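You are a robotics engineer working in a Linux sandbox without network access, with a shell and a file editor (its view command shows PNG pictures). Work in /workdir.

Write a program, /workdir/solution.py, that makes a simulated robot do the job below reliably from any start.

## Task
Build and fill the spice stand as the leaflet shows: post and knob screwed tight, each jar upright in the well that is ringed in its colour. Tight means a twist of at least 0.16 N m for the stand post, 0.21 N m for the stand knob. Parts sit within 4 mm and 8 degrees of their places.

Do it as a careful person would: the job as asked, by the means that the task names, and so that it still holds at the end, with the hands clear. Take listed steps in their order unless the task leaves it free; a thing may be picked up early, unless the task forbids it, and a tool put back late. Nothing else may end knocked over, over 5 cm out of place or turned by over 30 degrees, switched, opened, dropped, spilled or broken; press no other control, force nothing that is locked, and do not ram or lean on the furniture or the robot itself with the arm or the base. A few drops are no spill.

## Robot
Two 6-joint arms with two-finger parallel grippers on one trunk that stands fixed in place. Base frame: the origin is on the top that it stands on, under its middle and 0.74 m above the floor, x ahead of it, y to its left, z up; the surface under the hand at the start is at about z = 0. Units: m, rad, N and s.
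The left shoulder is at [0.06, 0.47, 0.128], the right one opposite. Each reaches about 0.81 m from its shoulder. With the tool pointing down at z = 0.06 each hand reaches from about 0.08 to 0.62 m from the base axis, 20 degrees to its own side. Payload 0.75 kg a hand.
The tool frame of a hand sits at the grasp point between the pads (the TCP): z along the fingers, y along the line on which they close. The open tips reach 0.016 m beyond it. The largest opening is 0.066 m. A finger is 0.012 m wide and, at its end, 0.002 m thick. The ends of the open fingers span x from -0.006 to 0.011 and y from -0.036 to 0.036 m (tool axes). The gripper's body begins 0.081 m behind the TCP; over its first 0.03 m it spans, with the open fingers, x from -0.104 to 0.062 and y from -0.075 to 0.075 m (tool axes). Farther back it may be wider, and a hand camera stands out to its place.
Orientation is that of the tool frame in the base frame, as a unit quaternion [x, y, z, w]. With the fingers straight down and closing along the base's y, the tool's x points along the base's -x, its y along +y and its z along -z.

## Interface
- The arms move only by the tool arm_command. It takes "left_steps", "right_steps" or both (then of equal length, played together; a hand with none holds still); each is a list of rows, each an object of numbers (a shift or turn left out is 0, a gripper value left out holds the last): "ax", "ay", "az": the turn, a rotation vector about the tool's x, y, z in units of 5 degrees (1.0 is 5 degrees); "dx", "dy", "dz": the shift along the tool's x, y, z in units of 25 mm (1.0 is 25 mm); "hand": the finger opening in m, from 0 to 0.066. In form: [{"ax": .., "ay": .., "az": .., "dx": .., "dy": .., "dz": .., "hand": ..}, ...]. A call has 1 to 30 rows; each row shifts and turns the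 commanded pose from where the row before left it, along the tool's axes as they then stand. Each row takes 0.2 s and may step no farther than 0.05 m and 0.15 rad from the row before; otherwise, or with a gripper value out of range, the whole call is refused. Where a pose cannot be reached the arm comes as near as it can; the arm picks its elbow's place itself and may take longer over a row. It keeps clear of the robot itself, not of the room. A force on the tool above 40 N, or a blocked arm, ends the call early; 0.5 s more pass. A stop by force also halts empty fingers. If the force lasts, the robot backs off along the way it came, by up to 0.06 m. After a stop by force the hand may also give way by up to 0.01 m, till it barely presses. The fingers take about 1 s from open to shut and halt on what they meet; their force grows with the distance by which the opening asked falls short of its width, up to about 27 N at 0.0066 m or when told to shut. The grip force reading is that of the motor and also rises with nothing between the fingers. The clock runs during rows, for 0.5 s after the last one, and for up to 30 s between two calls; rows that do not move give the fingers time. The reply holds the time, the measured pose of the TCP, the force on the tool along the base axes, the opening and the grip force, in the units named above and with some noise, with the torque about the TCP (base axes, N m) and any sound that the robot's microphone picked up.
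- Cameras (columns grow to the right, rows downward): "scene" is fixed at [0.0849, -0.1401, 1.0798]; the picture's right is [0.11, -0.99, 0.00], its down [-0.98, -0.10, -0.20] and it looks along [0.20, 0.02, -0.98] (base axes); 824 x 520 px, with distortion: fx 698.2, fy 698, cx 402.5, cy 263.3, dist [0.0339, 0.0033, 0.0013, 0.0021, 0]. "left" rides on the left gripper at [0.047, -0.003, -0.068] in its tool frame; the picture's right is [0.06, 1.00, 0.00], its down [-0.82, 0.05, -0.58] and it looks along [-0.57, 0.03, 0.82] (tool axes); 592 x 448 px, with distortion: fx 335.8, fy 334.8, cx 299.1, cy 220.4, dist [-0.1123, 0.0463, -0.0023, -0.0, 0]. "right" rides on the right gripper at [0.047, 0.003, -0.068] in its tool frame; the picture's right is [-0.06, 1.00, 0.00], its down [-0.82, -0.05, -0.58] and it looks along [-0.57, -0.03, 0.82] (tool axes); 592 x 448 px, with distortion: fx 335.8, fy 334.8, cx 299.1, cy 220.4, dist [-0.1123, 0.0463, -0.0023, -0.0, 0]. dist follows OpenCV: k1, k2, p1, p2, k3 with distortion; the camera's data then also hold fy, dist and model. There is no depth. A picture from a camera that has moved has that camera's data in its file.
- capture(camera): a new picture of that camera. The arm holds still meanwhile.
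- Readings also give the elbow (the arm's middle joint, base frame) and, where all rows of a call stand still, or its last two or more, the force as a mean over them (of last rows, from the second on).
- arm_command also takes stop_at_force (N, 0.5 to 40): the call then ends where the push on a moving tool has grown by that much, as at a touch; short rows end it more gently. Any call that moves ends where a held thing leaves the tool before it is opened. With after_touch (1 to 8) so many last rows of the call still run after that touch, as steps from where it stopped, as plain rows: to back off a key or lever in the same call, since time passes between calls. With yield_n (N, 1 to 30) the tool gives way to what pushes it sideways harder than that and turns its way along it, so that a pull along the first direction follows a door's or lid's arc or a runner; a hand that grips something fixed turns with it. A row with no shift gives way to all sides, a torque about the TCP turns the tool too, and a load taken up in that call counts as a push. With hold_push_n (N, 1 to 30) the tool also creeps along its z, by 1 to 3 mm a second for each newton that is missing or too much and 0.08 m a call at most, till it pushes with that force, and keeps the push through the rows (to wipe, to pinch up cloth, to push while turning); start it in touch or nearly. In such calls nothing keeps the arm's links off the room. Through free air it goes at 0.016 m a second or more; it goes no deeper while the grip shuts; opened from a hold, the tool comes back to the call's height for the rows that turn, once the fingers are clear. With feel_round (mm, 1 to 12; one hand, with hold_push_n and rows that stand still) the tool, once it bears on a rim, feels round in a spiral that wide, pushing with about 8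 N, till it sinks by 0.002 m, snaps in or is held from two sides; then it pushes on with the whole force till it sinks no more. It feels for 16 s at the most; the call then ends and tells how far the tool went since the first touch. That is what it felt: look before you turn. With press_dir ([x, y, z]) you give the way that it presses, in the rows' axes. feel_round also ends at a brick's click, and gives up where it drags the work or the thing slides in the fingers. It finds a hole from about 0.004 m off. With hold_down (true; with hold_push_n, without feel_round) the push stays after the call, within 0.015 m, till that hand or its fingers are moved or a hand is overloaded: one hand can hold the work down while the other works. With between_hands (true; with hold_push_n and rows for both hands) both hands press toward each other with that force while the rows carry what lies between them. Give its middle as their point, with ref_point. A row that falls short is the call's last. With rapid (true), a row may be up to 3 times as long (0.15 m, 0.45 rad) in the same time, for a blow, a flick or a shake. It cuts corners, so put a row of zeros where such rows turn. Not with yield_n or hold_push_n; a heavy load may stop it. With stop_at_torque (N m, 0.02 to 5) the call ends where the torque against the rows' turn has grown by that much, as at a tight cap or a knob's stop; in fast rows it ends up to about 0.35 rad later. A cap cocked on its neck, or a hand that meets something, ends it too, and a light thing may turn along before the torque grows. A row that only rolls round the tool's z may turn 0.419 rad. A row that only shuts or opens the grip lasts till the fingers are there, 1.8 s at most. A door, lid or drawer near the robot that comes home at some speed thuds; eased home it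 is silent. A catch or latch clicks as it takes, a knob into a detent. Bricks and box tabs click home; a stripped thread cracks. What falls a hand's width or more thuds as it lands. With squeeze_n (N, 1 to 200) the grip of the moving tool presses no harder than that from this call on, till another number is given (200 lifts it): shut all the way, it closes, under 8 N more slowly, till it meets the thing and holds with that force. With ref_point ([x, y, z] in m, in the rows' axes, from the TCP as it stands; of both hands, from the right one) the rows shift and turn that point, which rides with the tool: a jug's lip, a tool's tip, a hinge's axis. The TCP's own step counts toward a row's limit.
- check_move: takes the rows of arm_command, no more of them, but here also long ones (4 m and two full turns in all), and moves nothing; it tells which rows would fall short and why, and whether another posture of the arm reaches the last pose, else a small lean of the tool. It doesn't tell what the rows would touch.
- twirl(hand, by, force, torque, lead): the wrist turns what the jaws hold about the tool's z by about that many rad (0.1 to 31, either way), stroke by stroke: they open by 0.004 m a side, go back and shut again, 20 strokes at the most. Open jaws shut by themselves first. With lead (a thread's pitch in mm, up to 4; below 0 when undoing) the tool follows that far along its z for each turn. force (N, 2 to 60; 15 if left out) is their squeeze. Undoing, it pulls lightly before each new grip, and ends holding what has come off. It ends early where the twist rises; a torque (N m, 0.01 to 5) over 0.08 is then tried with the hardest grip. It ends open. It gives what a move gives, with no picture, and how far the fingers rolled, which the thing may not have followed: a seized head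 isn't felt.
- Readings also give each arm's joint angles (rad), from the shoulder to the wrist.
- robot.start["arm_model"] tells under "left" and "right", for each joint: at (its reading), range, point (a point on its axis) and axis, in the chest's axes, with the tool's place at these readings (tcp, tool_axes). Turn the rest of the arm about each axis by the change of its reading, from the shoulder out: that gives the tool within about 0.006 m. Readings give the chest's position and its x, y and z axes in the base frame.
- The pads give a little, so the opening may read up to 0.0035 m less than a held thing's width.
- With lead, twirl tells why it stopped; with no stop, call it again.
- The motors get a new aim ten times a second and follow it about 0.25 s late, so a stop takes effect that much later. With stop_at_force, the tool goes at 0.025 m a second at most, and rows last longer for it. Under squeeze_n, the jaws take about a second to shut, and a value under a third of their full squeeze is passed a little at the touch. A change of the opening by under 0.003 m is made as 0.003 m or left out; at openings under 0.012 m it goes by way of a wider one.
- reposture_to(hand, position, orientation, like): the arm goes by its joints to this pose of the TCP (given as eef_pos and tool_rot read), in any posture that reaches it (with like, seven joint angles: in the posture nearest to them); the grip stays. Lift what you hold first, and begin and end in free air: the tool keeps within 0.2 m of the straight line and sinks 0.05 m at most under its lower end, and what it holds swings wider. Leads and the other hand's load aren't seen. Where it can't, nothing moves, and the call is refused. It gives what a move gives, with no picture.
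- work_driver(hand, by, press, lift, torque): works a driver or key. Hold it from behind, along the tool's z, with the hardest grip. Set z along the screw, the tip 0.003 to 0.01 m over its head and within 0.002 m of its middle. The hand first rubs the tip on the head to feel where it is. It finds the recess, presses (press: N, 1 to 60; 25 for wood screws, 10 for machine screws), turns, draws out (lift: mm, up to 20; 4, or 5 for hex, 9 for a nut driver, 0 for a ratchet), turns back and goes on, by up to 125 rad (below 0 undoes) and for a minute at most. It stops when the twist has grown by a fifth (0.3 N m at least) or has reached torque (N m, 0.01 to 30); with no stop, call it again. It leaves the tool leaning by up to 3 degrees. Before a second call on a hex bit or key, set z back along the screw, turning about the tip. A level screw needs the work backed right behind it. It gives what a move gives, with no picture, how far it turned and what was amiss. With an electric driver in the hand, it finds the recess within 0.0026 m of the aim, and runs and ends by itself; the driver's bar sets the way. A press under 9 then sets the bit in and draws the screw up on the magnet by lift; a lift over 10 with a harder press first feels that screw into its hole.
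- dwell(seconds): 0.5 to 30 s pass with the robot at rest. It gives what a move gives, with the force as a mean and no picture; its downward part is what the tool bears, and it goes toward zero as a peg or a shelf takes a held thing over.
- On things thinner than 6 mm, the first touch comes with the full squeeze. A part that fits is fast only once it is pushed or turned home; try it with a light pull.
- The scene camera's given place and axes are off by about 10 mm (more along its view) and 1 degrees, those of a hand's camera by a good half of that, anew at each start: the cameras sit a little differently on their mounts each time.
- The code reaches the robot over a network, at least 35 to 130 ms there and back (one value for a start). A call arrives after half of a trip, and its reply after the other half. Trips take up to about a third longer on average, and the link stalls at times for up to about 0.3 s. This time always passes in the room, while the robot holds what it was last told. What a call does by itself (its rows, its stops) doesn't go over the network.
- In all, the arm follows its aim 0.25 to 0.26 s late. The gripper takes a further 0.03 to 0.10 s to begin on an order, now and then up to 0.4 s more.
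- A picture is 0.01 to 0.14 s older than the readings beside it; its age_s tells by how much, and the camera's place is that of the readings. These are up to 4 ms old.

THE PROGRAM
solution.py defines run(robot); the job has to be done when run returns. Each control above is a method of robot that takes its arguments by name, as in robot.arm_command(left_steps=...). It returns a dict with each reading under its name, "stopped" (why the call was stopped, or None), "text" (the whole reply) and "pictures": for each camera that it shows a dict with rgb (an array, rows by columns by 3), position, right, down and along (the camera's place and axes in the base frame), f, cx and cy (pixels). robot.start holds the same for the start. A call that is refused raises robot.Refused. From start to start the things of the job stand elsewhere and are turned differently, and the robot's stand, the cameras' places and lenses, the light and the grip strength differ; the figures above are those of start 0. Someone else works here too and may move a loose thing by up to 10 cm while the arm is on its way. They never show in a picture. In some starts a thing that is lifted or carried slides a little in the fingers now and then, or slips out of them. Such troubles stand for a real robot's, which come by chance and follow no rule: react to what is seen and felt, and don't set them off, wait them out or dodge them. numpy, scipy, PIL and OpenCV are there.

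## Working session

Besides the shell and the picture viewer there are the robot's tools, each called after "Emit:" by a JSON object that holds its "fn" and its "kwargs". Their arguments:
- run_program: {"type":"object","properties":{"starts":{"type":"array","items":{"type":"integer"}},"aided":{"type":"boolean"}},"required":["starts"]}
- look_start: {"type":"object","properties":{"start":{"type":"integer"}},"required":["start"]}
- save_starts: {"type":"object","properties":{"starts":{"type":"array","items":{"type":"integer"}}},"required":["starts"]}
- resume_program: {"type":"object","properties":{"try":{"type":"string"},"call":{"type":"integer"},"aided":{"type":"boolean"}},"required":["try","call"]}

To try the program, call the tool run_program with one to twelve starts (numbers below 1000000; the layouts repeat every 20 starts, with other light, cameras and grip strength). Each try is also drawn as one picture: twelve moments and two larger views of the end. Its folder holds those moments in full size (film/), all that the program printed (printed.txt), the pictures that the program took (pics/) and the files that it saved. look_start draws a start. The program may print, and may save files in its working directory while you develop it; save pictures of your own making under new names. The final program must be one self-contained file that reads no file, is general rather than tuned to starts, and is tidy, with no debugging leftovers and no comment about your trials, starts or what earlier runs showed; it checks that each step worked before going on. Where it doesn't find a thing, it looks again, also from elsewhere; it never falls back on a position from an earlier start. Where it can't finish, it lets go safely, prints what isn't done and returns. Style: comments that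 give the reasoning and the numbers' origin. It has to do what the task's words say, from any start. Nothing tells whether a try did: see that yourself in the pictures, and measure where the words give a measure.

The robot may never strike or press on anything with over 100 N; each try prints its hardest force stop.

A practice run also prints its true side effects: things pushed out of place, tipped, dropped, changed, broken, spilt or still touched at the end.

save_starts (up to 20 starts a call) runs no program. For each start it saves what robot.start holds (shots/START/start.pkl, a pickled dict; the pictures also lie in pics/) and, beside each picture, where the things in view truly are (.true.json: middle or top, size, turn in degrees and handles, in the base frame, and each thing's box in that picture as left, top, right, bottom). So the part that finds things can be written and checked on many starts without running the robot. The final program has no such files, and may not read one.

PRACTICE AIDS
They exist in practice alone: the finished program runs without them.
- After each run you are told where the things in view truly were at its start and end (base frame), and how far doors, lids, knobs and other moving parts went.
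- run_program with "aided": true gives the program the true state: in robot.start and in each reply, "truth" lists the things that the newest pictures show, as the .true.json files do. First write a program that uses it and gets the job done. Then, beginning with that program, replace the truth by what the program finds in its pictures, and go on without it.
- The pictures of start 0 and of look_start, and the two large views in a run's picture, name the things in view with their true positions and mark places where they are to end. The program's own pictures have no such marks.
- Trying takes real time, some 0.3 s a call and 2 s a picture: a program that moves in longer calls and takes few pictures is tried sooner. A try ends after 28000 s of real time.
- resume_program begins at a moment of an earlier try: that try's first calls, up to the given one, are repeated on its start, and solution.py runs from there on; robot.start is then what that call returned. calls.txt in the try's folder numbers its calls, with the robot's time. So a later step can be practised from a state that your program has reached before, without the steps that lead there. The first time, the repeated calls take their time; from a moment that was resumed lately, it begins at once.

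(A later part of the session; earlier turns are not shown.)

```bash
cd /workdir && wc -l src/*.py && cat src/a_base.py src/b_parts.py
```

```text
  116 src/a_base.py
  208 src/b_parts.py
  298 src/c_vision.py
   86 src/d_linkage.py
   75 src/e_room.py
  235 src/f_arm.py
  262 src/g_lookout.py
   83 src/h_plan.py
  353 src/i_job.py
 1716 total
"""Build and fill the spice stand.

The leaflet's order: post onto the foot, six jars into the foot, tier onto the post, knob onto
the post, five jars into the tier.

The arms' readings are millimetres and degrees off, so the program first calibrates each hand:
its camera against its fingers, and its joints against the coloured rings of the foot. Every part
is then found by fitting its outline to a hand camera's picture: before it is gripped, while it
is held, and after it is let go.

Lengths are in m and angles in rad. A pose is a 4 x 4 matrix. The parts' sizes and colours were
measured in the hand cameras' pictures, the gripper's in the robot's description and in pictures.
"""
import collections
import copy
import functools
import itertools

import cv2
import numpy as np
from scipy.optimize import least_squares
from scipy.spatial.transform import Rotation

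UP = np.array([0.0, 0.0, 1.0])
DEG = np.pi / 180


class Trouble(Exception):
    """A step did not work; the message says what was seen or felt."""


# ---------------------------------------------------------------------------------------------
# Poses

def pose(rot=None, at=(0, 0, 0)):
    T = np.eye(4)
    T[:3, 3] = at
    if rot is not None:
        T[:3, :3] = rot
    return T


def shift(x=0.0, y=0.0, z=0.0):
    return pose(at=(x, y, z))


def rot_y(a):
    return np.array([[np.cos(a), 0, np.sin(a)], [0, 1, 0], [-np.sin(a), 0, np.cos(a)]])


def rot_z(a):
    return np.array([[np.cos(a), -np.sin(a), 0], [np.sin(a), np.cos(a), 0], [0, 0, 1]])


def inverse(T):
    return pose(T[:3, :3].T, -T[:3, :3].T @ T[:3, 3])


def apply(T, points):
    return np.asarray(points) @ T[:3, :3].T + T[:3, 3]


def from_vector(x):
    """The pose of a shift x[:3] and a rotation vector x[3:]."""
    return pose(cv2.Rodrigues(np.array(x[3:], float))[0], x[:3])


def to_vector(T):
    return np.r_[T[:3, 3], Rotation.from_matrix(T[:3, :3]).as_rotvec()]


def blend(A, B, share):
    """The pose that lies this share of the way from A to B."""
    turn = to_vector(inverse(A) @ B)[3:] * share
    return pose(A[:3, :3] @ cv2.Rodrigues(turn)[0], A[:3, 3] + share * (B[:3, 3] - A[:3, 3]))


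def unit(v):
    return v / (np.linalg.norm(v, axis=-1, keepdims=True) + 1e-12)


def wrap(a):
    return (a + np.pi) % (2 * np.pi) - np.pi


def bearing(v):
    return np.arctan2(v[1], v[0])


def lean(T):
    """The angle between a pose's z axis and the vertical."""
    return np.arccos(np.clip(T[2, 2], -1, 1))


def apart(A, B):
    """The distance between two poses, seen from above."""
    return np.linalg.norm(A[:2, 3] - B[:2, 3])


def turn_onto(a, b):
    """The smallest rotation that takes the direction a to the direction b."""
    axis = np.cross(a, b)
    return cv2.Rodrigues(unit(axis) * np.arctan2(np.linalg.norm(axis), a @ b))[0]


def circle(n):
    a = np.linspace(0, 2 * np.pi, n, endpoint=False)
    return np.c_[np.cos(a), np.sin(a), np.zeros(n)]


def facing(heading, tilt=0.0):
    """Tool axes with the fingers down and the camera looking toward `heading`; a positive
    `tilt` swings the fingertips that way too. The pads stay upright."""
    return rot_z(heading) @ rot_y(-tilt) @ np.diag([-1.0, 1.0, -1.0])


# ---------------------------------------------------------------------------------------------
# What the parts look like

# Mean RGB of each surface in the hand cameras' pictures.
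PAINTS = {
    "green": (50, 98, 47), "white": (175, 168, 155), "red": (135, 36, 30),
    "blue": (38, 65, 125), "yellow": (185, 148, 42), "brown": (88, 60, 42),
    "pink": (175, 102, 118), "orange": (180, 85, 30), "purple": (88, 52, 118),
    "black": (40, 39, 38), "teal": (38, 105, 102), "wood": (126, 95, 57),
    "steel": (108, 106, 102), "finger": (32, 29, 26),
}


def tint(rgb):
    """Colour without brightness. The 6 grey levels added keep dark, grainy pixels neutral."""
    rgb = np.asarray(rgb, np.float32) + 6
    return rgb / rgb.sum(-1, keepdims=True)


def likeness(rgb, paint):
    """0 to 1: how well pixels match a paint. Colour casts move the tint by about 0.03; a sheen
    takes up to half of its strength but leaves the hue; sides are half as bright as tops."""
    paint = np.asarray(paint, np.float32)
    hue, off = tint(paint) - 1 / 3, tint(rgb) - tint(paint)
    strength = np.linalg.norm(hue, axis=-1)
    stronger = (off * unit(hue)).sum(-1)
    aside = (off * off).sum(-1) - stronger ** 2
    allowed = 0.035 + strength * np.where(stronger > 0, 0.1, 0.25)
    light = np.log((rgb.sum(-1) + 30) / (paint.sum(-1) + 30))
    light = light - np.clip(light, -0.6, 0.25)
    return np.nan_to_num(np.exp(-0.5 * (aside / 0.035 ** 2 + (stronger / allowed) ** 2
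                                        + (light / 0.35) ** 2)))


def skin_of(solids):
    """Points about 10 mm apart on the rims and sides of cylinders (radius, bottom, top)."""
    return np.vstack([r * circle(max(int(r / 0.0016), 4)) + z * UP for r, low, high in solids
                      for z in np.linspace(low, high, 2 + int((high - low) / 0.015))])


# Each model below tells, for an eye at a given place in its frame, the edges that show: points
# on them, their directions, the direction into the painted side, and that side's paint. A part's
# `solids` are the cylinders that enclose it.

class Plate:
    """A round plate with ringed wells. Its frame is in the middle of its top face, turned as in
    the leaflet's view from above."""
    RING_IN, RING_OUT = 0.0232, 0.0284
    behind = PAINTS["wood"]

    def __init__(self, name, colours, first, pitch, radius, height, depth, stud=0.0):
        self.name, self.colours = name, colours
        self.radius, self.height, self.depth, self.stud = radius, height, depth, stud
        self.solids = [(radius, -height, 0.0), (0.004, 0.0, stud)]
        self.middle = np.zeros(3)
        self.skin = skin_of(self.solids)
        self.wells = dict(zip(colours, pitch * circle(len(colours)) @ rot_z(first).T))

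    def edges(self, eye):
        out = np.tile(circle(48), (len(self.colours), 1))
        middles = np.repeat(list(self.wells.values()), 48, axis=0)
        paints = np.repeat([PAINTS[c] for c in self.colours], 48, axis=0)
        return middles + self.RING_OUT * out, np.cross(UP, out), -out, paints


class Turned:
    """A part that is round about its z axis, with its frame in the middle of its underside.
    `outline` runs from the bottom up as (radius, height, paint of the face that follows), in mm;
    glass and faces of no fixed look have no paint."""
    behind = None

    def __init__(self, name, outline):
        self.name = name
        self.corners = np.array([(r, z) for r, z, _ in outline]) / 1000
        self.paints = [paint for _, _, paint in outline]
        self.radius, self.height = self.corners.max(axis=0)
        self.middle = 0.6 * self.height * UP  # Of what is painted, and so of what a fit rests on.
        self.solids = []
        for (r0, z0), (r1, z1) in zip(self.corners, self.corners[1:]):
            if z1 > z0 and self.solids and abs(self.solids[-1][0] - r0) < 0.001:
                self.solids[-1][2] = z1
            elif z1 > z0:
                self.solids.append([max(r0, r1), z0, z1])
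        self.skin = skin_of(self.solids)

    def radius_at(self, z):
        r, h = self.corners.T
        return np.interp(z, h + 1e-7 * np.arange(len(h)), r, left=0, right=0)

    def hides(self, points, eye):
        """Whether the part stands between these points and the eye."""
        steps = np.arange(0.001, 0.12, 0.002)[:, None]
        way = points[:, None] + steps * unit(eye - points)[:, None]
        inside = np.hypot(way[..., 0], way[..., 1]) < self.radius_at(way[..., 2]) - 0.0003
        return inside.any(axis=1)

    def faces(self, eye, n):
        """For each face: points round its two ends, and which of them look toward the eye."""
        out = circle(n) @ rot_z(bearing(eye)).T
        for (r0, z0), (r1, z1), paint in zip(self.corners, self.corners[1:], self.paints):
            low, high = r0 * out + z0 * UP, r1 * out + z1 * UP
            front = (((z1 - z0) * out + (r0 - r1) * UP) * (eye - low)).sum(axis=1) > 0
            yield low, high, front, paint

    def edges(self, eye, n=48):
        found = []
        faces = list(self.faces(eye, n))
        for face, next_face in zip(faces, faces[1:]):
            rim = face[1]
            for (low, high, front, paint), other, sign in ((face, next_face, -1),
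                                                           (next_face, face, 1)):
                # A rim shows where the next face is turned away or has another paint, and all
                # round a level face, which takes the light differently.
                shows = front & (~other[2] | (other[3] != paint) | (low[0, 2] == high[0, 2]))
                if paint and shows.any():
                    found.append((rim[shows], unit(np.cross(UP, rim))[shows],
                                  sign * unit(high - low)[shows], paint))
        far = np.hypot(eye[0], eye[1])
        for (r0, z0), (r1, z1), paint in zip(self.corners, self.corners[1:], self.paints):
            if paint and r0 == r1 and far > 1.05 * r0:
                z = np.arange(z0 + 0.0015, z1 - 0.001, 0.12 / n)[:, None]
                for sign in (1, -1):
                    out = rot_z(bearing(eye) + sign * np.arccos(r0 / far))[:, 0]
                    found.append((r0 * out + z * UP, 0 * z + UP, 0 * z - out, paint))
        points, along, inward = (np.vstack([f[i] for f in found]) for i in range(3))
        paints = np.vstack([np.tile(PAINTS[f[3]], (len(f[0]), 1)) for f in found])
        seen = ~self.hides(points, eye)
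        return points[seen], along[seen], inward[seen], paints[seen]

    def patches(self, eye):
        """Points in the middle of the painted faces that show, and their paints."""
        found = [(low[front] + share * (high - low)[front], paint)
                 for low, high, front, paint in self.faces(eye, 10) for share in (0.25, 0.75)
                 if paint and np.linalg.norm(high[0] - low[0]) > 0.009]
        points = np.vstack([f[0] for f in found])
        paints = np.vstack([np.tile(PAINTS[f[1]], (len(f[0]), 1)) for f in found])
        seen = ~self.hides(points, eye)
        return points[seen], paints[seen]


class Fingers:
    """The two fingers at a given opening, in the tool frame. Each is a wedge that widens and
    thickens from its tip back; its inner face slopes away from the middle."""
    TIP = 0.0146
    middle, behind = np.zeros(3), None

    def __init__(self, gap):
        self.gap = gap

    def section(self, back, side):
        """One finger's corners this far back from its tip: inner far, inner near, outer near,
        outer far (near is the camera's side)."""
        far, near = -0.0011 - 0.361 * back, 0.0088 + 0.202 * back
        inner = self.gap / 2 - 0.0001 + 0.102 * back
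        outer = self.gap / 2 + min(0.0018 + 0.441 * back, 0.030)
        return np.array([(x, side * y, self.TIP - back) for x, y in
                         ((far, inner), (near, inner), (near, outer), (far, outer))])

    def wedge(self, side):
        return np.vstack([self.section(back, side) for back in np.arange(0, 0.07, 0.006)])

    def edges(self, eye):
        found = []
        for side in (1, -1):
            tip, back = self.section(0, side), self.section(0.045, side)
            for a, b, inward, n in ((tip[0], back[0], (0, side, 0), 20),
                                    (tip[0], tip[1], (0, side, 0), 10),
                                    (tip[2], back[2], (-1, 0, 0), 20)):
                share = np.linspace(0.1, 0.9, n)[:, None]
                found.append((a + share * (b - a), 0 * share + unit(b - a), 0 * share + inward))
        points, along, inward = (np.vstack([f[i] for f in found]) for i in range(3))
        return points, along, inward, np.tile(PAINTS["finger"], (len(points), 1))


FOOT = Plate("foot", ("green", "white", "red", "blue", "yellow", "brown"), first=0.0,
             pitch=0.066, radius=0.098, height=0.028, depth=0.018, stud=0.016)
TIER = Plate("tier", ("pink", "orange", "purple", "black", "teal"), first=18 * DEG,
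             pitch=0.057, radius=0.088, height=0.020, depth=0.014)
POST = Turned("post", [(0, 0, None), (12.5, 0, "wood"), (12.5, 101, None), (21, 101, "steel"),
                       (21, 105, "steel"), (4, 105, None), (4, 139, None), (0, 139, None)])
KNOB = Turned("knob", [(0, 0, "black"), (11, 0, "black"), (11, 21, "black"), (16, 21, "black"),
                       (16, 34, "black"), (13, 37, "black"), (0, 37, None)])


def spice_jar(colour):
    # From the bottom up: glass, label, glass, lid. The salt looks the same as its label.
    glass = colour if colour == "white" else None
    return Turned(colour + " jar", [
        (0, 0, None), (17.5, 0, glass), (20, 2.5, glass), (20, 19.6, colour), (20, 53.2, glass),
        (19.8, 60.3, colour), (19.8, 75.5, colour), (18.8, 76.5, colour), (0, 76.5, None)])


JARS = {colour: spice_jar(colour) for colour in FOOT.colours + TIER.colours}

# For each part: the plate that it goes on, its place in that plate's frame, and how far above
# that place it first meets the stud or the well's rim.
SEATS = {POST: (FOOT, np.eye(4), FOOT.stud),
         TIER: (FOOT, shift(z=0.105 + TIER.height), 0.034),
         KNOB: (TIER, np.eye(4), 0.014)}
SEATS.update({JARS[colour]: (plate, shift(*(well - plate.depth * UP)), plate.depth)
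              for plate in (FOOT, TIER) for colour, well in plate.wells.items()})
STEPS = [[POST], [JARS[c] for c in FOOT.colours], [TIER], [KNOB], [JARS[c] for c in TIER.colours]]


def names(parts):
    return ", ".join(sorted(part.name for part in parts))
```

```bash
cd /workdir && cat src/d_linkage.py src/e_room.py
```

```text
# ---------------------------------------------------------------------------------------------
# The arms' geometry

class Linkage:
    """One arm's six joints: waist, shoulder, elbow, forearm roll, wrist pitch and wrist roll.
    The lengths and ranges are those of the robot's arm model."""
    UPPER, CRANK, FORE, HAND = 0.3, 0.05955, 0.3, 0.1997
    LOW = np.array([-2.9, -1.7, 0.0, -2.9, 0.25, -2.95])
    HIGH = np.array([2.9, 1.2, 2.9, 2.9, 2.15, 2.95])

    def __init__(self, shoulder):
        self.shoulder = np.array(shoulder)
        self.offsets, self.sag = np.zeros(6), np.zeros(6)

    def links(self, q):
        """For rows of joint angles: the elbows, the wrists, and the axes of forearm and tool."""
        upper = Rotation.from_euler("ZY", q[:, :2])
        fore = upper * Rotation.from_euler("YZ", q[:, 2:4])
        tool = fore * Rotation.from_euler("YZ", q[:, 4:])
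        elbow = self.shoulder + upper.as_matrix() @ (self.CRANK, 0, self.UPPER)
        fore = fore.as_matrix()
        return elbow, elbow + self.FORE * fore[:, :, 2], fore, tool.as_matrix()

    def tool(self, q):
        _, wrist, _, axes = self.links(q[None])
        return pose(axes[0], wrist[0] + self.HAND * axes[0, :, 2])

    def joints(self, T):
        """The joint angles, elbow up, for a tool pose; stretched out where it is too far."""
        wrist = T[:3, 3] - self.HAND * T[:3, 2] - self.shoulder
        far, upper = np.linalg.norm(wrist), np.hypot(self.UPPER, self.CRANK)
        crank = np.arctan2(self.CRANK, self.UPPER)
        bend = np.arccos(np.clip((far ** 2 - upper ** 2 - self.FORE ** 2)
                                 / (2 * upper * self.FORE), -1, 1))
        stoop = np.arccos(wrist[2] / far) - np.arctan2(self.FORE * np.sin(bend),
                                                       upper + self.FORE * np.cos(bend))
        M = (rot_z(bearing(wrist)) @ rot_y(stoop + bend)).T @ T[:3, :3]
        return np.array([bearing(wrist), stoop - crank, bend + crank, np.arctan2(M[1, 2], M[0, 2]),
                         np.arccos(np.clip(M[2, 2], -1, 1)), np.arctan2(M[2, 1], -M[2, 0])])

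    def error(self, q):
        """How far the joints truly are from these readings: each by a fixed offset, and by a
        sag that grows with the lever of the hand's weight about it."""
        elbow, wrist, fore, tool = (a[0] for a in self.links(q[None]))
        weight = wrist + 0.45 * self.HAND * tool[:, 2]
        level = rot_z(q[0])[:, 1]
        axes = np.array([UP, level, level, fore[:, 2], fore[:, 1], tool[:, 2]])
        levers = weight - np.array([self.shoulder, self.shoulder, elbow, wrist, wrist, wrist])
        return self.offsets + self.sag * (np.cross(levers, -UP) * axes).sum(axis=1)

    def true(self, reading):
        return reading + self.error(reading)

    def reading(self, q):
        return q - self.error(q - self.error(q))


def fit_linkages(sightings, foot):
    """Set the arms' joint errors and camera mounts from their sightings of the foot: for each
    arm, pairs of joint readings and a fit in the camera's frame. Gives the foot's pose, and how
    far the worst sighting is from agreeing with the others, in units of its expected error."""
    # Offsets reach 4 degrees, sag 1 degree; the fingers fix the mount to 0.3 mm and 0.3 degrees.
    of_arm = np.r_[[0.01] * 3, [0.03] * 3, 1e-6, 0.03, 0.05, 0.15, 0.15, 1e-6,
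                   [0.0004] * 3, [0.005] * 3]
    spread = np.r_[0.02, 0.02, 0.0002, 1e-6, 1e-6, 0.06, np.tile(of_arm, len(sightings))]
    # The model explains a sighting to about 0.5 mm and 0.15 degrees.
    scatter = np.diag(np.square([0.0005] * 3 + [0.0025] * 3))
    mounts = {arm: arm.mount for arm in sightings}

    def misses(x):
        x, found = x * spread, []
        to_foot = inverse(foot @ from_vector(x[:6]))
        for arm, values in zip(sightings, np.split(x[6:], len(sightings))):
            linkage = arm.linkage
            linkage.offsets, linkage.sag, on_tool = np.split(values, 3)
            arm.mount = from_vector(on_tool) @ mounts[arm]
            for reading, fit in sightings[arm]:
                miss = to_foot @ linkage.tool(linkage.true(reading)) @ arm.mount @ fit.pose
                found.append(np.linalg.solve(np.linalg.cholesky(fit.covariance + scatter),
                                             to_vector(miss)))
        return np.array(found)

    x = least_squares(lambda x: np.r_[misses(x).ravel(), x], 0 * spread, ftol=1e-3).x
    return foot @ from_vector((x * spread)[:6]), np.linalg.norm(misses(x), axis=1).max()


# ---------------------------------------------------------------------------------------------
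# Keeping clear

def box(*spans):
    """Points at most 15 mm apart on the faces of a box with these spans in x, y and z."""
    points = np.array(list(itertools.product(
        *(np.linspace(a, b, 2 + int(abs(b - a) / 0.015)) for a, b in spans))))
    return points[(points[:, :, None] == np.array(spans)).any(axis=(1, 2))]


def hand_pieces(gap):
    """Points on the convex pieces of the gripper at this opening, in the tool frame: the rail,
    the camera, the housing opposite it, the wrist, and the fingers with their carriages."""
    pieces = [box((-0.027, 0.027), (-0.075, 0.075), (-0.110, -0.081)),
              box((0.036, 0.065), (-0.014, 0.014), (-0.110, -0.070)),
              box((-0.104, -0.045), (-0.026, 0.026), (-0.143, -0.099)),
              skin_of([(0.04, -0.21, -0.14)])[::4]]
    for side in (1, -1):
        span = side * gap / 2, side * (gap / 2 + 0.029)
        pieces += [Fingers(gap).wedge(side), box((-0.029, 0.029), span, (-0.08, -0.066))]
    return pieces


@functools.lru_cache(maxsize=32)
def hand_skin(gap):
    return np.vstack(hand_pieces(gap))


class Room:
    """Where the parts were last seen, and how near a hand would come to anything."""
    TRAY_FLOOR, TRAY_RIM = 0.004, 0.020

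    def __init__(self, shoulders):
        self.places, self.hands = {}, {}
        self.stand = {FOOT}  # The parts that are in place, and so move as one.
        # The camera's pole, with the room that the robot keeps round it, and the arms' bases.
        self.fixtures = [(np.eye(4), [(0.085, 0.0, 1.2)])]
        self.fixtures += [(shift(x, y), [(0.11, 0.0, 0.05), (0.08, 0.0, 0.19)])
                          for x, y, _ in shoulders]

    def put(self, part, T):
        """Record a sighting. A lean under 3 degrees is taken for the error of the fit, and a
        plate of the stand takes the whole stand along."""
        if lean(T) < 3 * DEG or part in self.stand:
            T = pose(rot_z(bearing(T[:, 0])), apply(T, part.middle) - part.middle)
        if part in self.stand and isinstance(part, Plate):
            T[2, 3] = self.places[part][2, 3]
            move = T @ inverse(self.places[part])
            self.places.update({p: move @ self.places[p] for p in self.stand})
        self.places[part] = T

    def clearance(self, points, floor, ignore=()):
        """For each row of points, their least distance from the things in the room."""
        # The work space begins at the trunk and ends at the back, where the leaflet leans.
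        x, z = points[..., 0], points[..., 2]
        least = np.min([z - floor, x - 0.05, 0.9 * (0.51 + 0.45 * z - x)], axis=(0, -1))
        low, high = points.reshape(-1, 3).min(axis=0), points.reshape(-1, 3).max(axis=0)
        things = [(T, part.solids) for part, T in self.places.items() if part not in ignore]
        things += [(T, [(0.11, -0.21, -0.066), (0.05, -0.066, 0.016)])
                   for side, T in self.hands.items() if side not in ignore]
        for T, solids in things + self.fixtures:
            for radius, bottom, top in solids:
                ends = apply(T, [bottom * UP, top * UP])
                if ((ends.min(axis=0) - high).max() < radius + 0.04
                        and (low - ends.max(axis=0)).max() < radius + 0.04):
                    off = points - T[:3, 3]
                    up = off @ T[:3, 2]
                    out = np.sqrt(np.maximum((off * off).sum(axis=-1) - up ** 2, 0)) - radius
                    beyond = np.maximum(bottom - up, up - top)
                    distance = np.where((out > 0) & (beyond > 0), np.hypot(out, beyond),
                                        np.maximum(out, beyond))
                    least = np.minimum(least, distance.min(axis=-1))
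        return least
```

```bash
cd /workdir && cat src/f_arm.py
```

```text
# ---------------------------------------------------------------------------------------------
# Moving an arm

class Arm:
    """One arm, moved in true joint angles and true poses of the tool."""
    OPEN = 0.066
    REACH = 0.592   # Shoulder to wrist; nearer to the full 0.606 the joints no longer follow.
    STRETCH = 0.008  # Beyond that reach, for a moment and with less accuracy.
    MARGIN = 0.018  # Kept on fast moves, where the tool strays by up to 15 mm.

    def __init__(self, robot, side, linkage, room):
        self.robot, self.side, self.linkage, self.room = robot, side, linkage, room
        self.read(robot.start)
        # Rows are steps from the commanded pose, so the program keeps track of it.
        self.lose_command()
        self.gain = 1.0
        self.given_mount = inverse(self.tool()) @ View(robot.start["pictures"][side]).pose
        self.mount = self.given_mount
        self.held, self.in_hand, self.grip_used = None, None, None
        self.chance = np.random.default_rng(0)

    def read(self, reply):
        # The third reading is no joint, and the left arm's rolls count the other way round.
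        signs = (-1, 1, 1, -1, 1, -1) if self.side == "left" else 1
        self.reading = np.delete(reply[self.side + "_joint angles"], 2) * signs
        self.gap = reply[self.side + "_finger_gap"]
        self.reply = reply
        self.room.hands[self.side] = self.tool()

    def q(self):
        return self.linkage.true(self.reading)

    def tool(self):
        return self.linkage.tool(self.q())

    def capture(self):
        reply = self.robot.capture(camera=self.side)
        return View(reply["pictures"][self.side], self.gain)

    def reading_of(self, view):
        """The joint readings for a picture: its camera's place gives them with more digits."""
        return self.linkage.joints(view.pose @ inverse(self.given_mount))

    def look(self):
        """A picture from the hand's camera, at its true pose and with the fingers blotted out."""
        view = self.capture()
        view.tool = self.linkage.tool(self.linkage.true(self.reading_of(view)))
        view.pose = view.tool @ self.mount
        return view.without(apply(view.tool, Fingers(self.gap).wedge(side)) for side in (1, -1))

    def skin(self):
        """Points on the gripper and on what it holds, in the tool frame."""
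        return np.vstack([hand_skin(self.gap)]
                         + ([apply(self.in_hand, self.held.skin)] if self.held else []))

    def clearance(self, q, skin=None, floor=Room.TRAY_RIM, ignore=(), stretch=0.0):
        """For rows of joint angles, how near the hand and forearm come to anything; negative
        too where the posture is out of the arm's range by more than `stretch`."""
        q = np.atleast_2d(q)
        skin = self.skin() if skin is None else skin
        elbow, wrist, _, axes = self.linkage.links(q)
        hand = (wrist + Linkage.HAND * axes[:, :, 2])[:, None] + skin @ axes.transpose(0, 2, 1)
        forearm = wrist[:, None] + np.linspace(0, 0.3, 4)[:, None] * (elbow - wrist)[:, None]
        least = np.minimum(self.room.clearance(hand, floor, (self.side, *ignore)),
                           self.room.clearance(forearm, floor, [self.side]) - 0.03)
        return np.where(self.slack(q) >= -stretch, least, -1.0)

    def slack(self, q):
        """For rows of joint angles, how far they are inside the arm's range, about in m."""
        q = np.atleast_2d(q)
        elbow, wrist, _, _ = self.linkage.links(q)
        # A wall may stand close beside the shoulder: the elbow doesn't swing out past it.
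        return np.min([0.2 * np.minimum(q - Linkage.LOW, Linkage.HIGH - q).min(axis=1),
                       self.REACH - np.linalg.norm(wrist - self.linkage.shoulder, axis=1),
                       abs(self.linkage.shoulder[1]) + 0.05 - abs(elbow[:, 1])], axis=0)

    @staticmethod
    def sweep(a, b):
        """About how far the hand's farthest corner travels between two postures."""
        return np.linalg.norm((b - a) * (0.5, 0.5, 0.4, 0.2, 0.22, 0.11), axis=-1)

    def between(self, a, b, step):
        return np.linspace(a, b, 2 + int(self.sweep(a, b) / step))[1:]

    def line(self, start, end, step):
        """Joint angles along the straight line between two poses of the tool."""
        way = to_vector(inverse(start) @ end)
        n = 1 + int(max(np.linalg.norm(way[:3]), 0.15 * np.linalg.norm(way[3:])) / step)
        return np.array([self.linkage.joints(blend(start, end, (i + 1) / n)) for i in range(n)])

    def route(self, goal):
        """The corners of a clear way to a posture: straight, or over one or two chance points."""
        start, skin = self.q(), self.skin()
        stretch = max(0.0, 0.002 - self.slack([start, goal]).min())
        ends = self.clearance([start, goal], skin, stretch=stretch)
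        if ends[1] < 0.002:
            raise Trouble(f"the {self.side} hand has no room where it is to go")

        def clear(a, b):
            q = self.between(a, b, 0.012)
            # The margin may be as small as it is at either end, and grows away from there.
            need = np.minimum(ends[0] + 0.3 * self.sweep(start, q), ends[1] + 0.3 * self.sweep(q, goal))
            return (self.clearance(q, skin, stretch=stretch) >= np.minimum(need - 0.002, self.MARGIN)).all()

        if clear(start, goal):
            return [goal]
        firsts, lasts, ways = [], [], []
        for attempt in range(600):
            T = self.linkage.tool(start + self.chance.choice([0, 0, 0.3, 0.5, 0.7, 1, 1]) * (goal - start))
            aside = self.chance.normal(size=3) * (0.03 + attempt / 4000)
            via = self.linkage.joints(shift(aside[0], aside[1], 1.5 * abs(aside[2])) @ T)
            if self.clearance(via, skin)[0] < self.MARGIN:
                continue
            first, last = clear(start, via), clear(via, goal)
            if first and last:
                ways.append([via])
            elif first:
                ways += [[via, other] for other in lasts[-3:] if clear(via, other)]
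                firsts.append(via)
            elif last:
                ways += [[other, via] for other in firsts[-3:] if clear(other, via)]
                lasts.append(via)
            if len(ways) >= 4:
                break
        if not ways:
            raise Trouble(f"the {self.side} arm found no clear way")
        return min(ways, key=lambda w: self.sweep(np.array([start] + w), np.array(w + [goal])).sum()) + [goal]

    def send(self, rows, **options):
        """Play rows; tells why they were stopped, or None."""
        for i in range(0, len(rows), 30):
            self.read(self.robot.arm_command(**{self.side + "_steps": rows[i:i + 30]}, **options))
            if self.reply["stopped"] or "out of reach" in self.reply["text"]:
                self.lose_command()
                return self.reply["stopped"] or "out of reach"
        return None

    def lose_command(self):
        """The robot has changed the commanded pose by itself, to near the measured one."""
        self.command, self.command_known = self.reading, False
        self.aim, self.turning, self.trim = self.q(), np.zeros(6), np.zeros(3)

    def fix_command(self):
        """Command the present pose outright. Only in free air."""
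        T = self.linkage.tool(self.command)
        self.read(self.robot.reposture_to(
            hand=self.side, position=T[:3, 3].tolist(), like=self.reply[self.side + "_joint angles"],
            orientation=Rotation.from_matrix(T[:3, :3]).as_quat().tolist()))
        self.command_known = True

    def lead(self, q):
        """How far each joint's command must run ahead of it, by the way it last turned. Friction
        and sag were measured by moving to and fro; the shoulder's grow with the arm's reach."""
        wrist = self.linkage.links(q[None])[1][0] - self.linkage.shoulder
        reach = np.hypot(wrist[0], wrist[1])
        sag = np.array([0, 0.005 - 0.061 * reach, -0.006, 0, -0.004, 0])
        friction = np.array([0.003, 0.004 + 0.031 * reach, 0.010, 0.003, 0.006, 0.003])
        return sag + self.turning * friction

    def rows_to(self, command):
        """Rows that take the commanded pose to that of these joint angles."""
        start, end = self.linkage.tool(self.command), self.linkage.tool(command)
        way = to_vector(inverse(start) @ end)
        n = 1 + int(max(np.linalg.norm(way[:3]) / 0.048, np.linalg.norm(way[3:]) / 0.145))
        self.command, rows = command, []
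        for i in range(n):
            move = blend(start, end, i / n)[:3, :3].T @ (end[:3, 3] - start[:3, 3]) / n
            rows.append(dict(zip(("dx", "dy", "dz", "ax", "ay", "az"),
                                 np.r_[move / 0.025, way[3:] / n / (5 * DEG)].tolist())))
        return rows

    def follow(self, path, **options):
        """Lead the joints through these angles, a row each."""
        rows = []
        for q in path:
            moves = abs(q - self.aim) > 0.0015  # One step of the encoders.
            self.turning = np.where(moves, np.sign(q - self.aim), self.turning)
            self.aim = np.where(moves, q, self.aim)
            rows += self.rows_to(self.linkage.reading(q) + self.lead(q))
        return self.send(rows, **options)

    def travel(self, T):
        """Go to a pose by a clear way."""
        self.trim = np.zeros(3)
        for corner in self.route(self.linkage.joints(T)):
            stopped = self.follow(self.between(self.aim, corner, 0.035))
            if stopped:
                raise Trouble(f"the {self.side} arm was stopped on its way: {stopped}")
            if not self.command_known and self.clearance(self.q())[0] > 0.025:
                self.fix_command()

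    def slide(self, *poses, **options):
        """Go slowly along straight lines through these poses."""
        poses = [self.linkage.tool(self.aim)] + [shift(*self.trim) @ T for T in poses]
        return self.follow(np.vstack([self.line(a, b, 0.006) for a, b in zip(poses, poses[1:])]),
                           **options)

    def above(self, T, height):
        """The pose this far above T, or as far as the arm reaches."""
        path = self.line(T, shift(z=height) @ T, 0.002)
        return shift(z=height * np.mean(self.slack(path) > -self.STRETCH)) @ T

    def rise(self, height):
        self.trim = np.zeros(3)
        self.slide(self.above(self.tool(), height))

    def settle(self, T, within, point=(0, 0, 0)):
        """Bring a point of the tool this near to its place, seen from above. Each try comes down
        the same way, so the joints' friction errs alike, and is aimed off by the last error."""
        for _ in range(6):
            off = apply(T, point) - apply(self.tool(), point)
            if np.hypot(off[0], off[1]) < within and abs(off[2]) < 0.003:
                return
            # A third of an error is chance.
            self.trim = np.clip(self.trim + 0.7 * off, -0.012, 0.012)
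            self.slide(self.above(T, 0.008), T)

    def grip(self, gap, **options):
        self.send([{"hand": gap}, {}], **options)

    def park(self):
        """Wait high up before the own shoulder, out of the other arm's way and the camera's."""
        T = pose(facing(0), self.linkage.shoulder + (0.19, 0, 0.14))
        if np.linalg.norm(self.tool()[:3, 3] - T[:3, 3]) > 0.03:
            self.travel(T)

    def shapes(self):
        """Convex hulls that hold the upper arm, the forearm and the hand."""
        elbow, wrist = (a[0] for a in self.linkage.links(self.q()[None])[:2])
        ball = 0.05 * np.vstack([circle(8), UP, -UP])
        return [np.vstack([a + ball, b + ball]) for a, b in
                ((self.linkage.shoulder, elbow), (elbow, wrist))] + [
                    apply(self.tool(), piece) for piece in hand_pieces(self.gap)]
```

```bash
cd /workdir && cat src/g_lookout.py src/h_plan.py
```

```text
# ---------------------------------------------------------------------------------------------
# Knowing where the parts are

def grid(x, y, step, z=(0, 0)):
    """Points this far apart that fill the spans in x, y and z."""
    spans = (np.linspace(a, b, 1 + int(round((b - a) / step))) for a, b in (x, y, z))
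    return np.stack(np.meshgrid(*spans), axis=-1).reshape(-1, 3)


class Lookout:
    """Keeps the room's record true. `unsure` holds the parts that no hand's camera has seen at
    their recorded place, or that one has missed there."""
    TABLE = (0.08, 0.58), (-0.68, 0.58)  # As far as the arms reach, in x and in y.

    def __init__(self, robot, room, arms):
        self.robot, self.room, self.places, self.arms = robot, room, room.places, arms
        self.scene_fix, self.scene_gain = np.eye(4), 1.0
        self.unsure = set(SEATS)

    def make_way(self, arm=None):
        for other in self.arms:
            if other is not arm:
                other.park()

    def scene(self):
        view = View(self.robot.capture(camera="scene")["pictures"]["scene"], self.scene_gain)
        view.pose = self.scene_fix @ view.pose
        return view.without([shape for arm in self.arms for shape in arm.shapes()]
                            + [apply(T, skin_of(solids[:1])) for T, solids in self.room.fixtures[1:]])

    def viewpoints(self, arm, target, distances, slants):
        """Clear postures in which the camera sees the target just short of the fingertips (27
        degrees from the tool's axis), and where the camera then is."""
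        outward, tools = bearing(target - arm.linkage.shoulder), []
        for turn, slant, distance in itertools.product(range(-150, 151, 25), slants, distances):
            axes = facing(outward + turn * DEG, (slant - 27) * DEG)
            eye = target + distance * rot_z(outward + turn * DEG) @ rot_y(-slant * DEG) @ UP
            tools.append(pose(axes, eye - axes @ arm.mount[:3, 3]))
        q = np.array([arm.linkage.joints(T) for T in tools])
        # The fingers stay above the post's height, in case a part stands where none is recorded.
        clear = (arm.clearance(q) > 0.04) & (np.array(tools)[:, 2, 3] > 0.17)
        return q[clear], (np.array(tools) @ arm.mount)[clear, :3, 3]

    def sight_foot(self, arm):
        """Fit the camera's mount to the fingers, and the foot to nine very different views."""
        self.make_way(arm)
        x, y, _ = target = self.places[FOOT][:3, 3]
        q, _ = self.viewpoints(arm, target, (0.24, 0.3, 0.36), (10, 22, 34, 46, 58))
        if not len(q):
            raise Trouble(f"the {arm.side} hand can't get a view of the foot")
        chosen = [q[arm.sweep(q, np.median(q, axis=0)).argmin()]]
        while len(chosen) < 9:
            chosen.append(q[np.min([arm.sweep(q, c) for c in chosen], axis=0).argmax()])
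        views, mounts = [], []
        while chosen:
            nearest = chosen.pop(int(arm.sweep(np.array(chosen), arm.q()).argmin()))
            arm.travel(arm.linkage.tool(nearest))
            views.append(arm.capture())
            mounts.append(to_vector(inverse(arm.linkage.tool(arm.reading)) @ views[-1].pose))
        arm.given_mount = from_vector(np.mean(mounts, axis=0))
        region = (x - 0.18, x + 0.18, y - 0.18, y + 0.18)
        fits = [(view, find_plate(view, FOOT, FOOT.height, region)) for view in views]
        fits = [(view, fit) for view, fit in fits if fit.hits > 120]
        if len(fits) < 5:
            raise Trouble(f"the {arm.side} camera saw the foot too seldom")
        gain = colour_gain([(view, fit.pose) for view, fit in fits])
        arm.gain = arm.gain * gain
        # In the mean of the pictures only the fingers stay sharp.
        steady = copy.copy(views[0])
        steady.rgb = (np.mean([view.rgb for view in views], axis=0) * gain).astype(np.float32)
        steady.pose = arm.given_mount
        fingers = find_fingers(steady, arm.gap, np.eye(4))
        if fingers.hits < 50:
            raise Trouble(f"the {arm.side} camera doesn't show its fingers clearly")
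        arm.mount = inverse(fingers.pose) @ arm.given_mount
        for view, fit in fits:
            fit.pose = inverse(view.pose) @ fit.pose
        return [(arm.reading_of(view), fit) for view, fit in fits]

    def calibrate(self):
        """Calibrate both arms and the scene camera on the foot, and make a first record."""
        self.make_way()
        self.scene_fix = np.eye(4)
        view = self.scene()
        before = self.anywhere(view, FOOT)
        if not before:
            raise Trouble("the foot is not to be seen")
        self.scene_gain = self.scene_gain * colour_gain([(view, before.pose)])
        self.places[FOOT] = shift(z=FOOT.height)
        self.room.put(FOOT, before.pose)
        sightings = {arm: self.sight_foot(arm) for arm in self.arms}
        foot, worst = fit_linkages(sightings, self.places[FOOT])
        self.make_way()
        view = self.scene()
        after = self.anywhere(view, FOOT)
        if not after or apart(before.pose, after.pose) > 0.004 or worst > 5:
            raise Trouble("the views of the foot don't agree")
        self.room.put(FOOT, foot)
        self.scene_fix = shift(*(foot - after.pose)[:3, 3])
        view.pose = self.scene_fix @ view.pose
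        for part in (TIER, *JARS.values(), POST, KNOB):
            fit = self.anywhere(view, part)
            if fit:
                self.room.put(part, fit.pose)

    def uncovered(self, view, part):
        """The view without the parts that may stand before this one."""
        T, eye = self.places[part], view.pose
        things = {**self.places, **{arm.held: arm.tool() @ arm.in_hand
                                    for arm in self.arms if arm.held}}
        hulls = []
        for other, S in things.items():
            higher = apply(S, other.middle)[2] > apply(T, part.middle)[2]
            if Plate in (type(part), type(other)):
                covers = higher
            else:
                covers = other not in self.places or apart(S, eye) < apart(T, eye)
            if covers and other is not part:
                hulls += [apply(S, skin_of([solid])) for solid in other.solids]
        return view.without(hulls)

    def near(self, view, part, reach=0.012):
        """The fit of a part within this reach of its recorded place, or None; and the share of
        its edges that would show there."""
        T, view = self.places[part], self.uncovered(view, part)
        edges = part.edges(apply(inverse(T), view.pose[:3, 3]))[0]
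        shown = view.shows(apply(T, edges))
        if shown * len(edges) < 25:
            return None, shown
        distance = np.linalg.norm(apply(T, part.middle) - view.pose[:3, 3])
        if isinstance(part, Plate):
            spread = [0.005, 0.005, 0.002, 0.008, 0.008, 0.05]
            starts = sorted(grid((-reach, reach), (-reach, reach), reach / 2), key=np.linalg.norm)
            for start in starts:
                fit = fit_edges(view, part, shift(*start) @ T, spread, (10, 5, 3, 1.5))
                if fit.hits >= 20 and fit.share > 0.6:
                    return fit, shown
            return None, shown
        step = np.clip(distance / 60, 0.002, 0.004)
        feet = T[:3, 3] + grid((-reach, reach), (-reach, reach), step)
        fit = find_turned(view, part, feet, 0 * feet + T[:3, 2], step,
                          [0.01, 0.01, 0.003, 0.04, 0.04, 1e-6], T)
        return (fit if fit and fit.share > 0.45 else None), shown

    def anywhere(self, view, part, wrong=()):
        """Search the table for a part, standing or lying, except at places known to be wrong."""
        if isinstance(part, Plate):
            fit = find_plate(view, part, part.height + 0.002, np.ravel(self.TABLE))
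            return fit if fit.hits > 60 else None
        # Other parts and the dark insides of the wells could be taken for it.
        plates = [(p, self.places[p]) for p in (FOOT, TIER) if p in self.places]
        view = view.without(
            [apply(T, p.skin) for p, T in self.places.items() if isinstance(p, Turned)]
            + [apply(T, well + 0.021 * circle(12)) for p, T in plates for well in p.wells.values()])
        fits = []
        for step, axes in ((0.004, [UP]), (0.007, circle(24))):
            spots = grid(*self.TABLE, step) + 0.003 * UP
            for T in wrong:
                spots = spots[np.linalg.norm(spots[:, :2] - apply(T, part.middle)[:2], axis=1) > 0.02]
            for plate, T in plates:
                over = np.linalg.norm(spots[:, :2] - T[:2, 3], axis=1) < plate.radius
                spots[over, 2] = T[2, 3]
            feet = np.vstack([spots + (1 - axis[2]) * (part.radius * UP - part.height / 2 * axis)
                              for axis in axes])
            loose = 0.02 if len(axes) == 1 else 0.15
            fit = find_turned(view, part, feet, np.repeat(axes, len(spots), axis=0), step,
                              [0.01, 0.01, loose / 15, loose, loose, 1e-6])
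            fits += [fit] if fit and fit.share > 0.4 else []
            if fit and fit.share > 0.65:
                break
        return max(fits, key=lambda f: f.share, default=None)

    def review(self, view, parts):
        """Bring the record of these parts up to date from a hand camera's picture."""
        for part in parts:
            if part in self.places:
                fit, shown = self.near(view, part, 0.016 if part in self.unsure else 0.008)
                if fit and shown > 0.35:
                    self.room.put(part, fit.pose)
                    self.unsure.discard(part)
                elif shown > 0.7:
                    self.unsure.add(part)

    def loose_parts(self, around, reach):
        return [p for p, T in self.places.items()
                if p not in self.room.stand and apart(T, around) < reach]

    def views_of(self, target, ignore=(), distance=0.27, slants=(20, 35, 50), arms=None):
        """Pictures of a point from two sides by each hand in turn, the nearer hand first."""
        for arm in arms or sorted(self.arms, key=lambda a: abs(target - a.linkage.shoulder)[1]):
            self.make_way(arm)
            q, eyes = self.viewpoints(arm, target, [distance], slants)
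            if len(q):
                rays = target + np.linspace(0.02, 0.6, 20)[:, None] * (eyes - target)[:, None]
                hidden = self.room.clearance(rays, -1, (arm.side, *ignore)) < 0.01
                cost = hidden + 0.3 * arm.sweep(q, arm.q()) + 0.1 * abs(q[:, 5])
                for _ in range(2):
                    best = q[cost.argmin()]
                    cost += 2 * (arm.sweep(q, best) < 0.15)
                    arm.travel(arm.linkage.tool(best))
                    yield arm.look()

    def inspect(self, part):
        """Go and look at a part and what stands round it; tells whether it is there."""
        self.unsure.add(part)
        for view in self.views_of(apply(self.places[part], part.middle), [part]):
            self.review(view, {part, *self.loose_parts(self.places[part], 0.2)})
            if part not in self.unsure:
                return True
        return False

    def search_views(self, last):
        """The scene from above, then the table bit by bit from where a part was last known."""
        self.make_way()
        yield self.scene()
        for target in sorted(grid((0.2, 0.44), (-0.6, 0.48), 0.24),
                             key=lambda p: np.linalg.norm(p - last)):
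            yield from itertools.islice(self.views_of(target, distance=0.36), 1)
            yield self.scene()

    def find(self, part):
        """Search for a part that is not where it was thought to be."""
        last, wrong = self.places.get(part, self.places[FOOT]), []
        for view in self.search_views(last[:3, 3]):
            for _ in range(2):
                self.places.pop(part, None)
                fit = self.anywhere(view, part, wrong)
                if not fit:
                    break
                self.room.put(part, fit.pose)
                if self.inspect(part):
                    return
                wrong.append(fit.pose)
        self.places.pop(part, None)
        raise Trouble(f"the {part.name} is not to be found")

    def make_sure(self):
        while self.unsure:
            part = min(self.unsure, key=lambda p: (p not in self.places, p.name))
            if not (part in self.places and self.inspect(part)):
                self.find(part)

    def measure_held(self, arm, view):
        """Measure how a part sits in the fingers: it may have slid, or swung about the line
        between the pads."""
        part = arm.held
        swung = [view.tool @ pose(rot_y(a * DEG), 0.008 * UP) @ shift(z=-0.008) @ arm.in_hand
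                 for a in sorted(range(-32, 33, 4), key=abs)]
        if isinstance(part, Plate):
            fit = max((fit_edges(view, part, T, [0.005] * 3 + [0.05] * 3, (16, 8, 4, 2, 1.5))
                       for T in swung[:9]), key=lambda f: f.score)
        else:
            slides = grid((-0.008, 0.008), (0, 0), 0.002, (-0.01, 0.024)) @ view.tool[:3, :3].T
            fit = find_turned(view, part, np.vstack([T[:3, 3] + slides for T in swung]),
                              np.repeat([T[:3, 2] for T in swung], len(slides), axis=0), 0.002,
                              [0.005] * 3 + [0.06, 0.06, 1e-6], swung[0])
        if not fit or fit.share < 0.55:
            raise Trouble(f"the {part.name} is not seen in the fingers")
        arm.in_hand = inverse(view.tool) @ fit.pose
        return fit


# ---------------------------------------------------------------------------------------------
# Choosing grips

class Grip:
    """A way to hold a part: its pose in the tool frame, its width between the pads, the openings
    before it is taken and after it is let go, and how much less this grip is liked (in m of
    clearance)."""

    def __init__(self, in_hand, width, wide, narrow, cost=0.0):
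        self.in_hand, self.width = in_hand, width
        self.wide, self.narrow, self.cost = wide, narrow, cost


def grip_at(point, axes, pad):
    """A part's pose in the tool frame, with this spot of the pads at this point of the part."""
    return inverse(pose(axes, point - axes @ pad))


def grips(part, tilts):
    if part is TIER:
        # By the wall between two wells, with the middle of the tier before the camera and the
        # fingertips 11 mm down in the wells.
        wells = list(TIER.wells.values())
        return [Grip(grip_at((a + b) / 2, facing(bearing(-a - b)), (0.003, 0, Fingers.TIP - 0.011)),
                     0.025, 0.042, 0.040) for a, b in zip(wells, np.roll(wells, 1, axis=0))]
    # The post's flange and the lower edge of the knob's head lie 10 mm behind the fingertips
    # and on the wrist's axis, ready to be turned. A jar's upper half lies on the pads' middle.
    height, width, pad = {POST: (0.103, 0.042, (0, 0, 0.004)), KNOB: (0.021, 0.032, (0, 0, 0.004))
                          }.get(part, (0.056, 0.040, (0.003, 0, 0.008)))
    # At a tilt of 10 degrees the camera sees a jar's side, and its well under it.
    return [Grip(grip_at(height * UP, facing(0, tilt * DEG), pad), width, width + 0.02,
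                 width + 0.012, 0.0001 * abs(tilt - 10)) for tilt in tilts]


def best_posture(arm, part, T, in_hand, gap, rise):
    """The tool's pose for holding a part at T, and a rating of the room that the hand has there
    and on its way straight down from `rise` above; None where it has none. A turned part may be
    taken from any side."""
    if isinstance(part, Plate):
        sides = [T]
    else:
        if lean(T) > 45 * DEG:  # The first side has the pads level.
            axes = pose(turn_onto(UP, T[:3, 2]) @ rot_z(bearing(T[:3, 2])))
        else:  # The first side is the one that the hand is turned to now.
            axes = arm.tool() @ in_hand
        axes = turn_onto(axes[:3, 2], T[:3, 2]) @ axes[:3, :3]
        sides = [pose(axes @ rot_z(a), T[:3, 3]) for a in np.arange(0, 360, 15) * DEG]
    tools = np.array(sides) @ inverse(in_hand)
    q = np.array([[arm.linkage.joints(shift(z=z) @ tool) for z in (0, rise / 3, rise)]
                  for tool in tools])
    slack = arm.slack(q.reshape(-1, 6)).reshape(-1, 3)
    inside = (slack[:, 0] > -arm.STRETCH / 2) & (slack[:, 2] > -arm.STRETCH)
    if not inside.any():
        return None, -1.0
    tools, q, slack = tools[inside], q[inside], slack[inside].min(axis=1)
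    clear = arm.clearance(q.reshape(-1, 6), hand_skin(gap), Room.TRAY_FLOOR, [part], arm.STRETCH)
    clear = clear.reshape(-1, 3).min(axis=1)
    rating = (np.minimum(clear, 0.014) + 0.3 * np.minimum(slack, 0.02)
              - 0.0015 * abs(q[:, 0, 5]) - 0.003 * arm.sweep(q[:, 0], arm.q()).clip(0, 0.3))
    # A hand that is already there doesn't turn for a small gain.
    there = np.linalg.norm(tools[:, :3, :3] - arm.tool()[:3, :3], axis=(1, 2)) < 0.15
    there &= apart(T, arm.tool()) < 0.08
    k = np.where(clear > 0.003, rating + 0.004 * there, -1).argmax()
    return (tools[k], rating[k]) if clear[k] > 0.003 else (None, -1.0)


def best_move(arms, part, start, end, tilts):
    """The rating, arm and grip for taking a part from one pose to another, or None."""
    moves = []
    for arm, grip in itertools.product(arms, grips(part, tilts)):
        put, at_end = best_posture(arm, part, end, grip.in_hand, grip.narrow, hover(part))
        if put is not None:
            take, at_start = best_posture(arm, part, start, grip.in_hand, grip.wide, 0.05)
            if take is not None:
                moves.append((min(at_start, at_end) - grip.cost, arm, grip))
    return max(moves, key=lambda m: m[0], default=None)


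def hover(part):
    """The height over its seat at which a part is lined up: 5 mm clear of the stud or rim."""
    return SEATS[part][2] + 0.005
```

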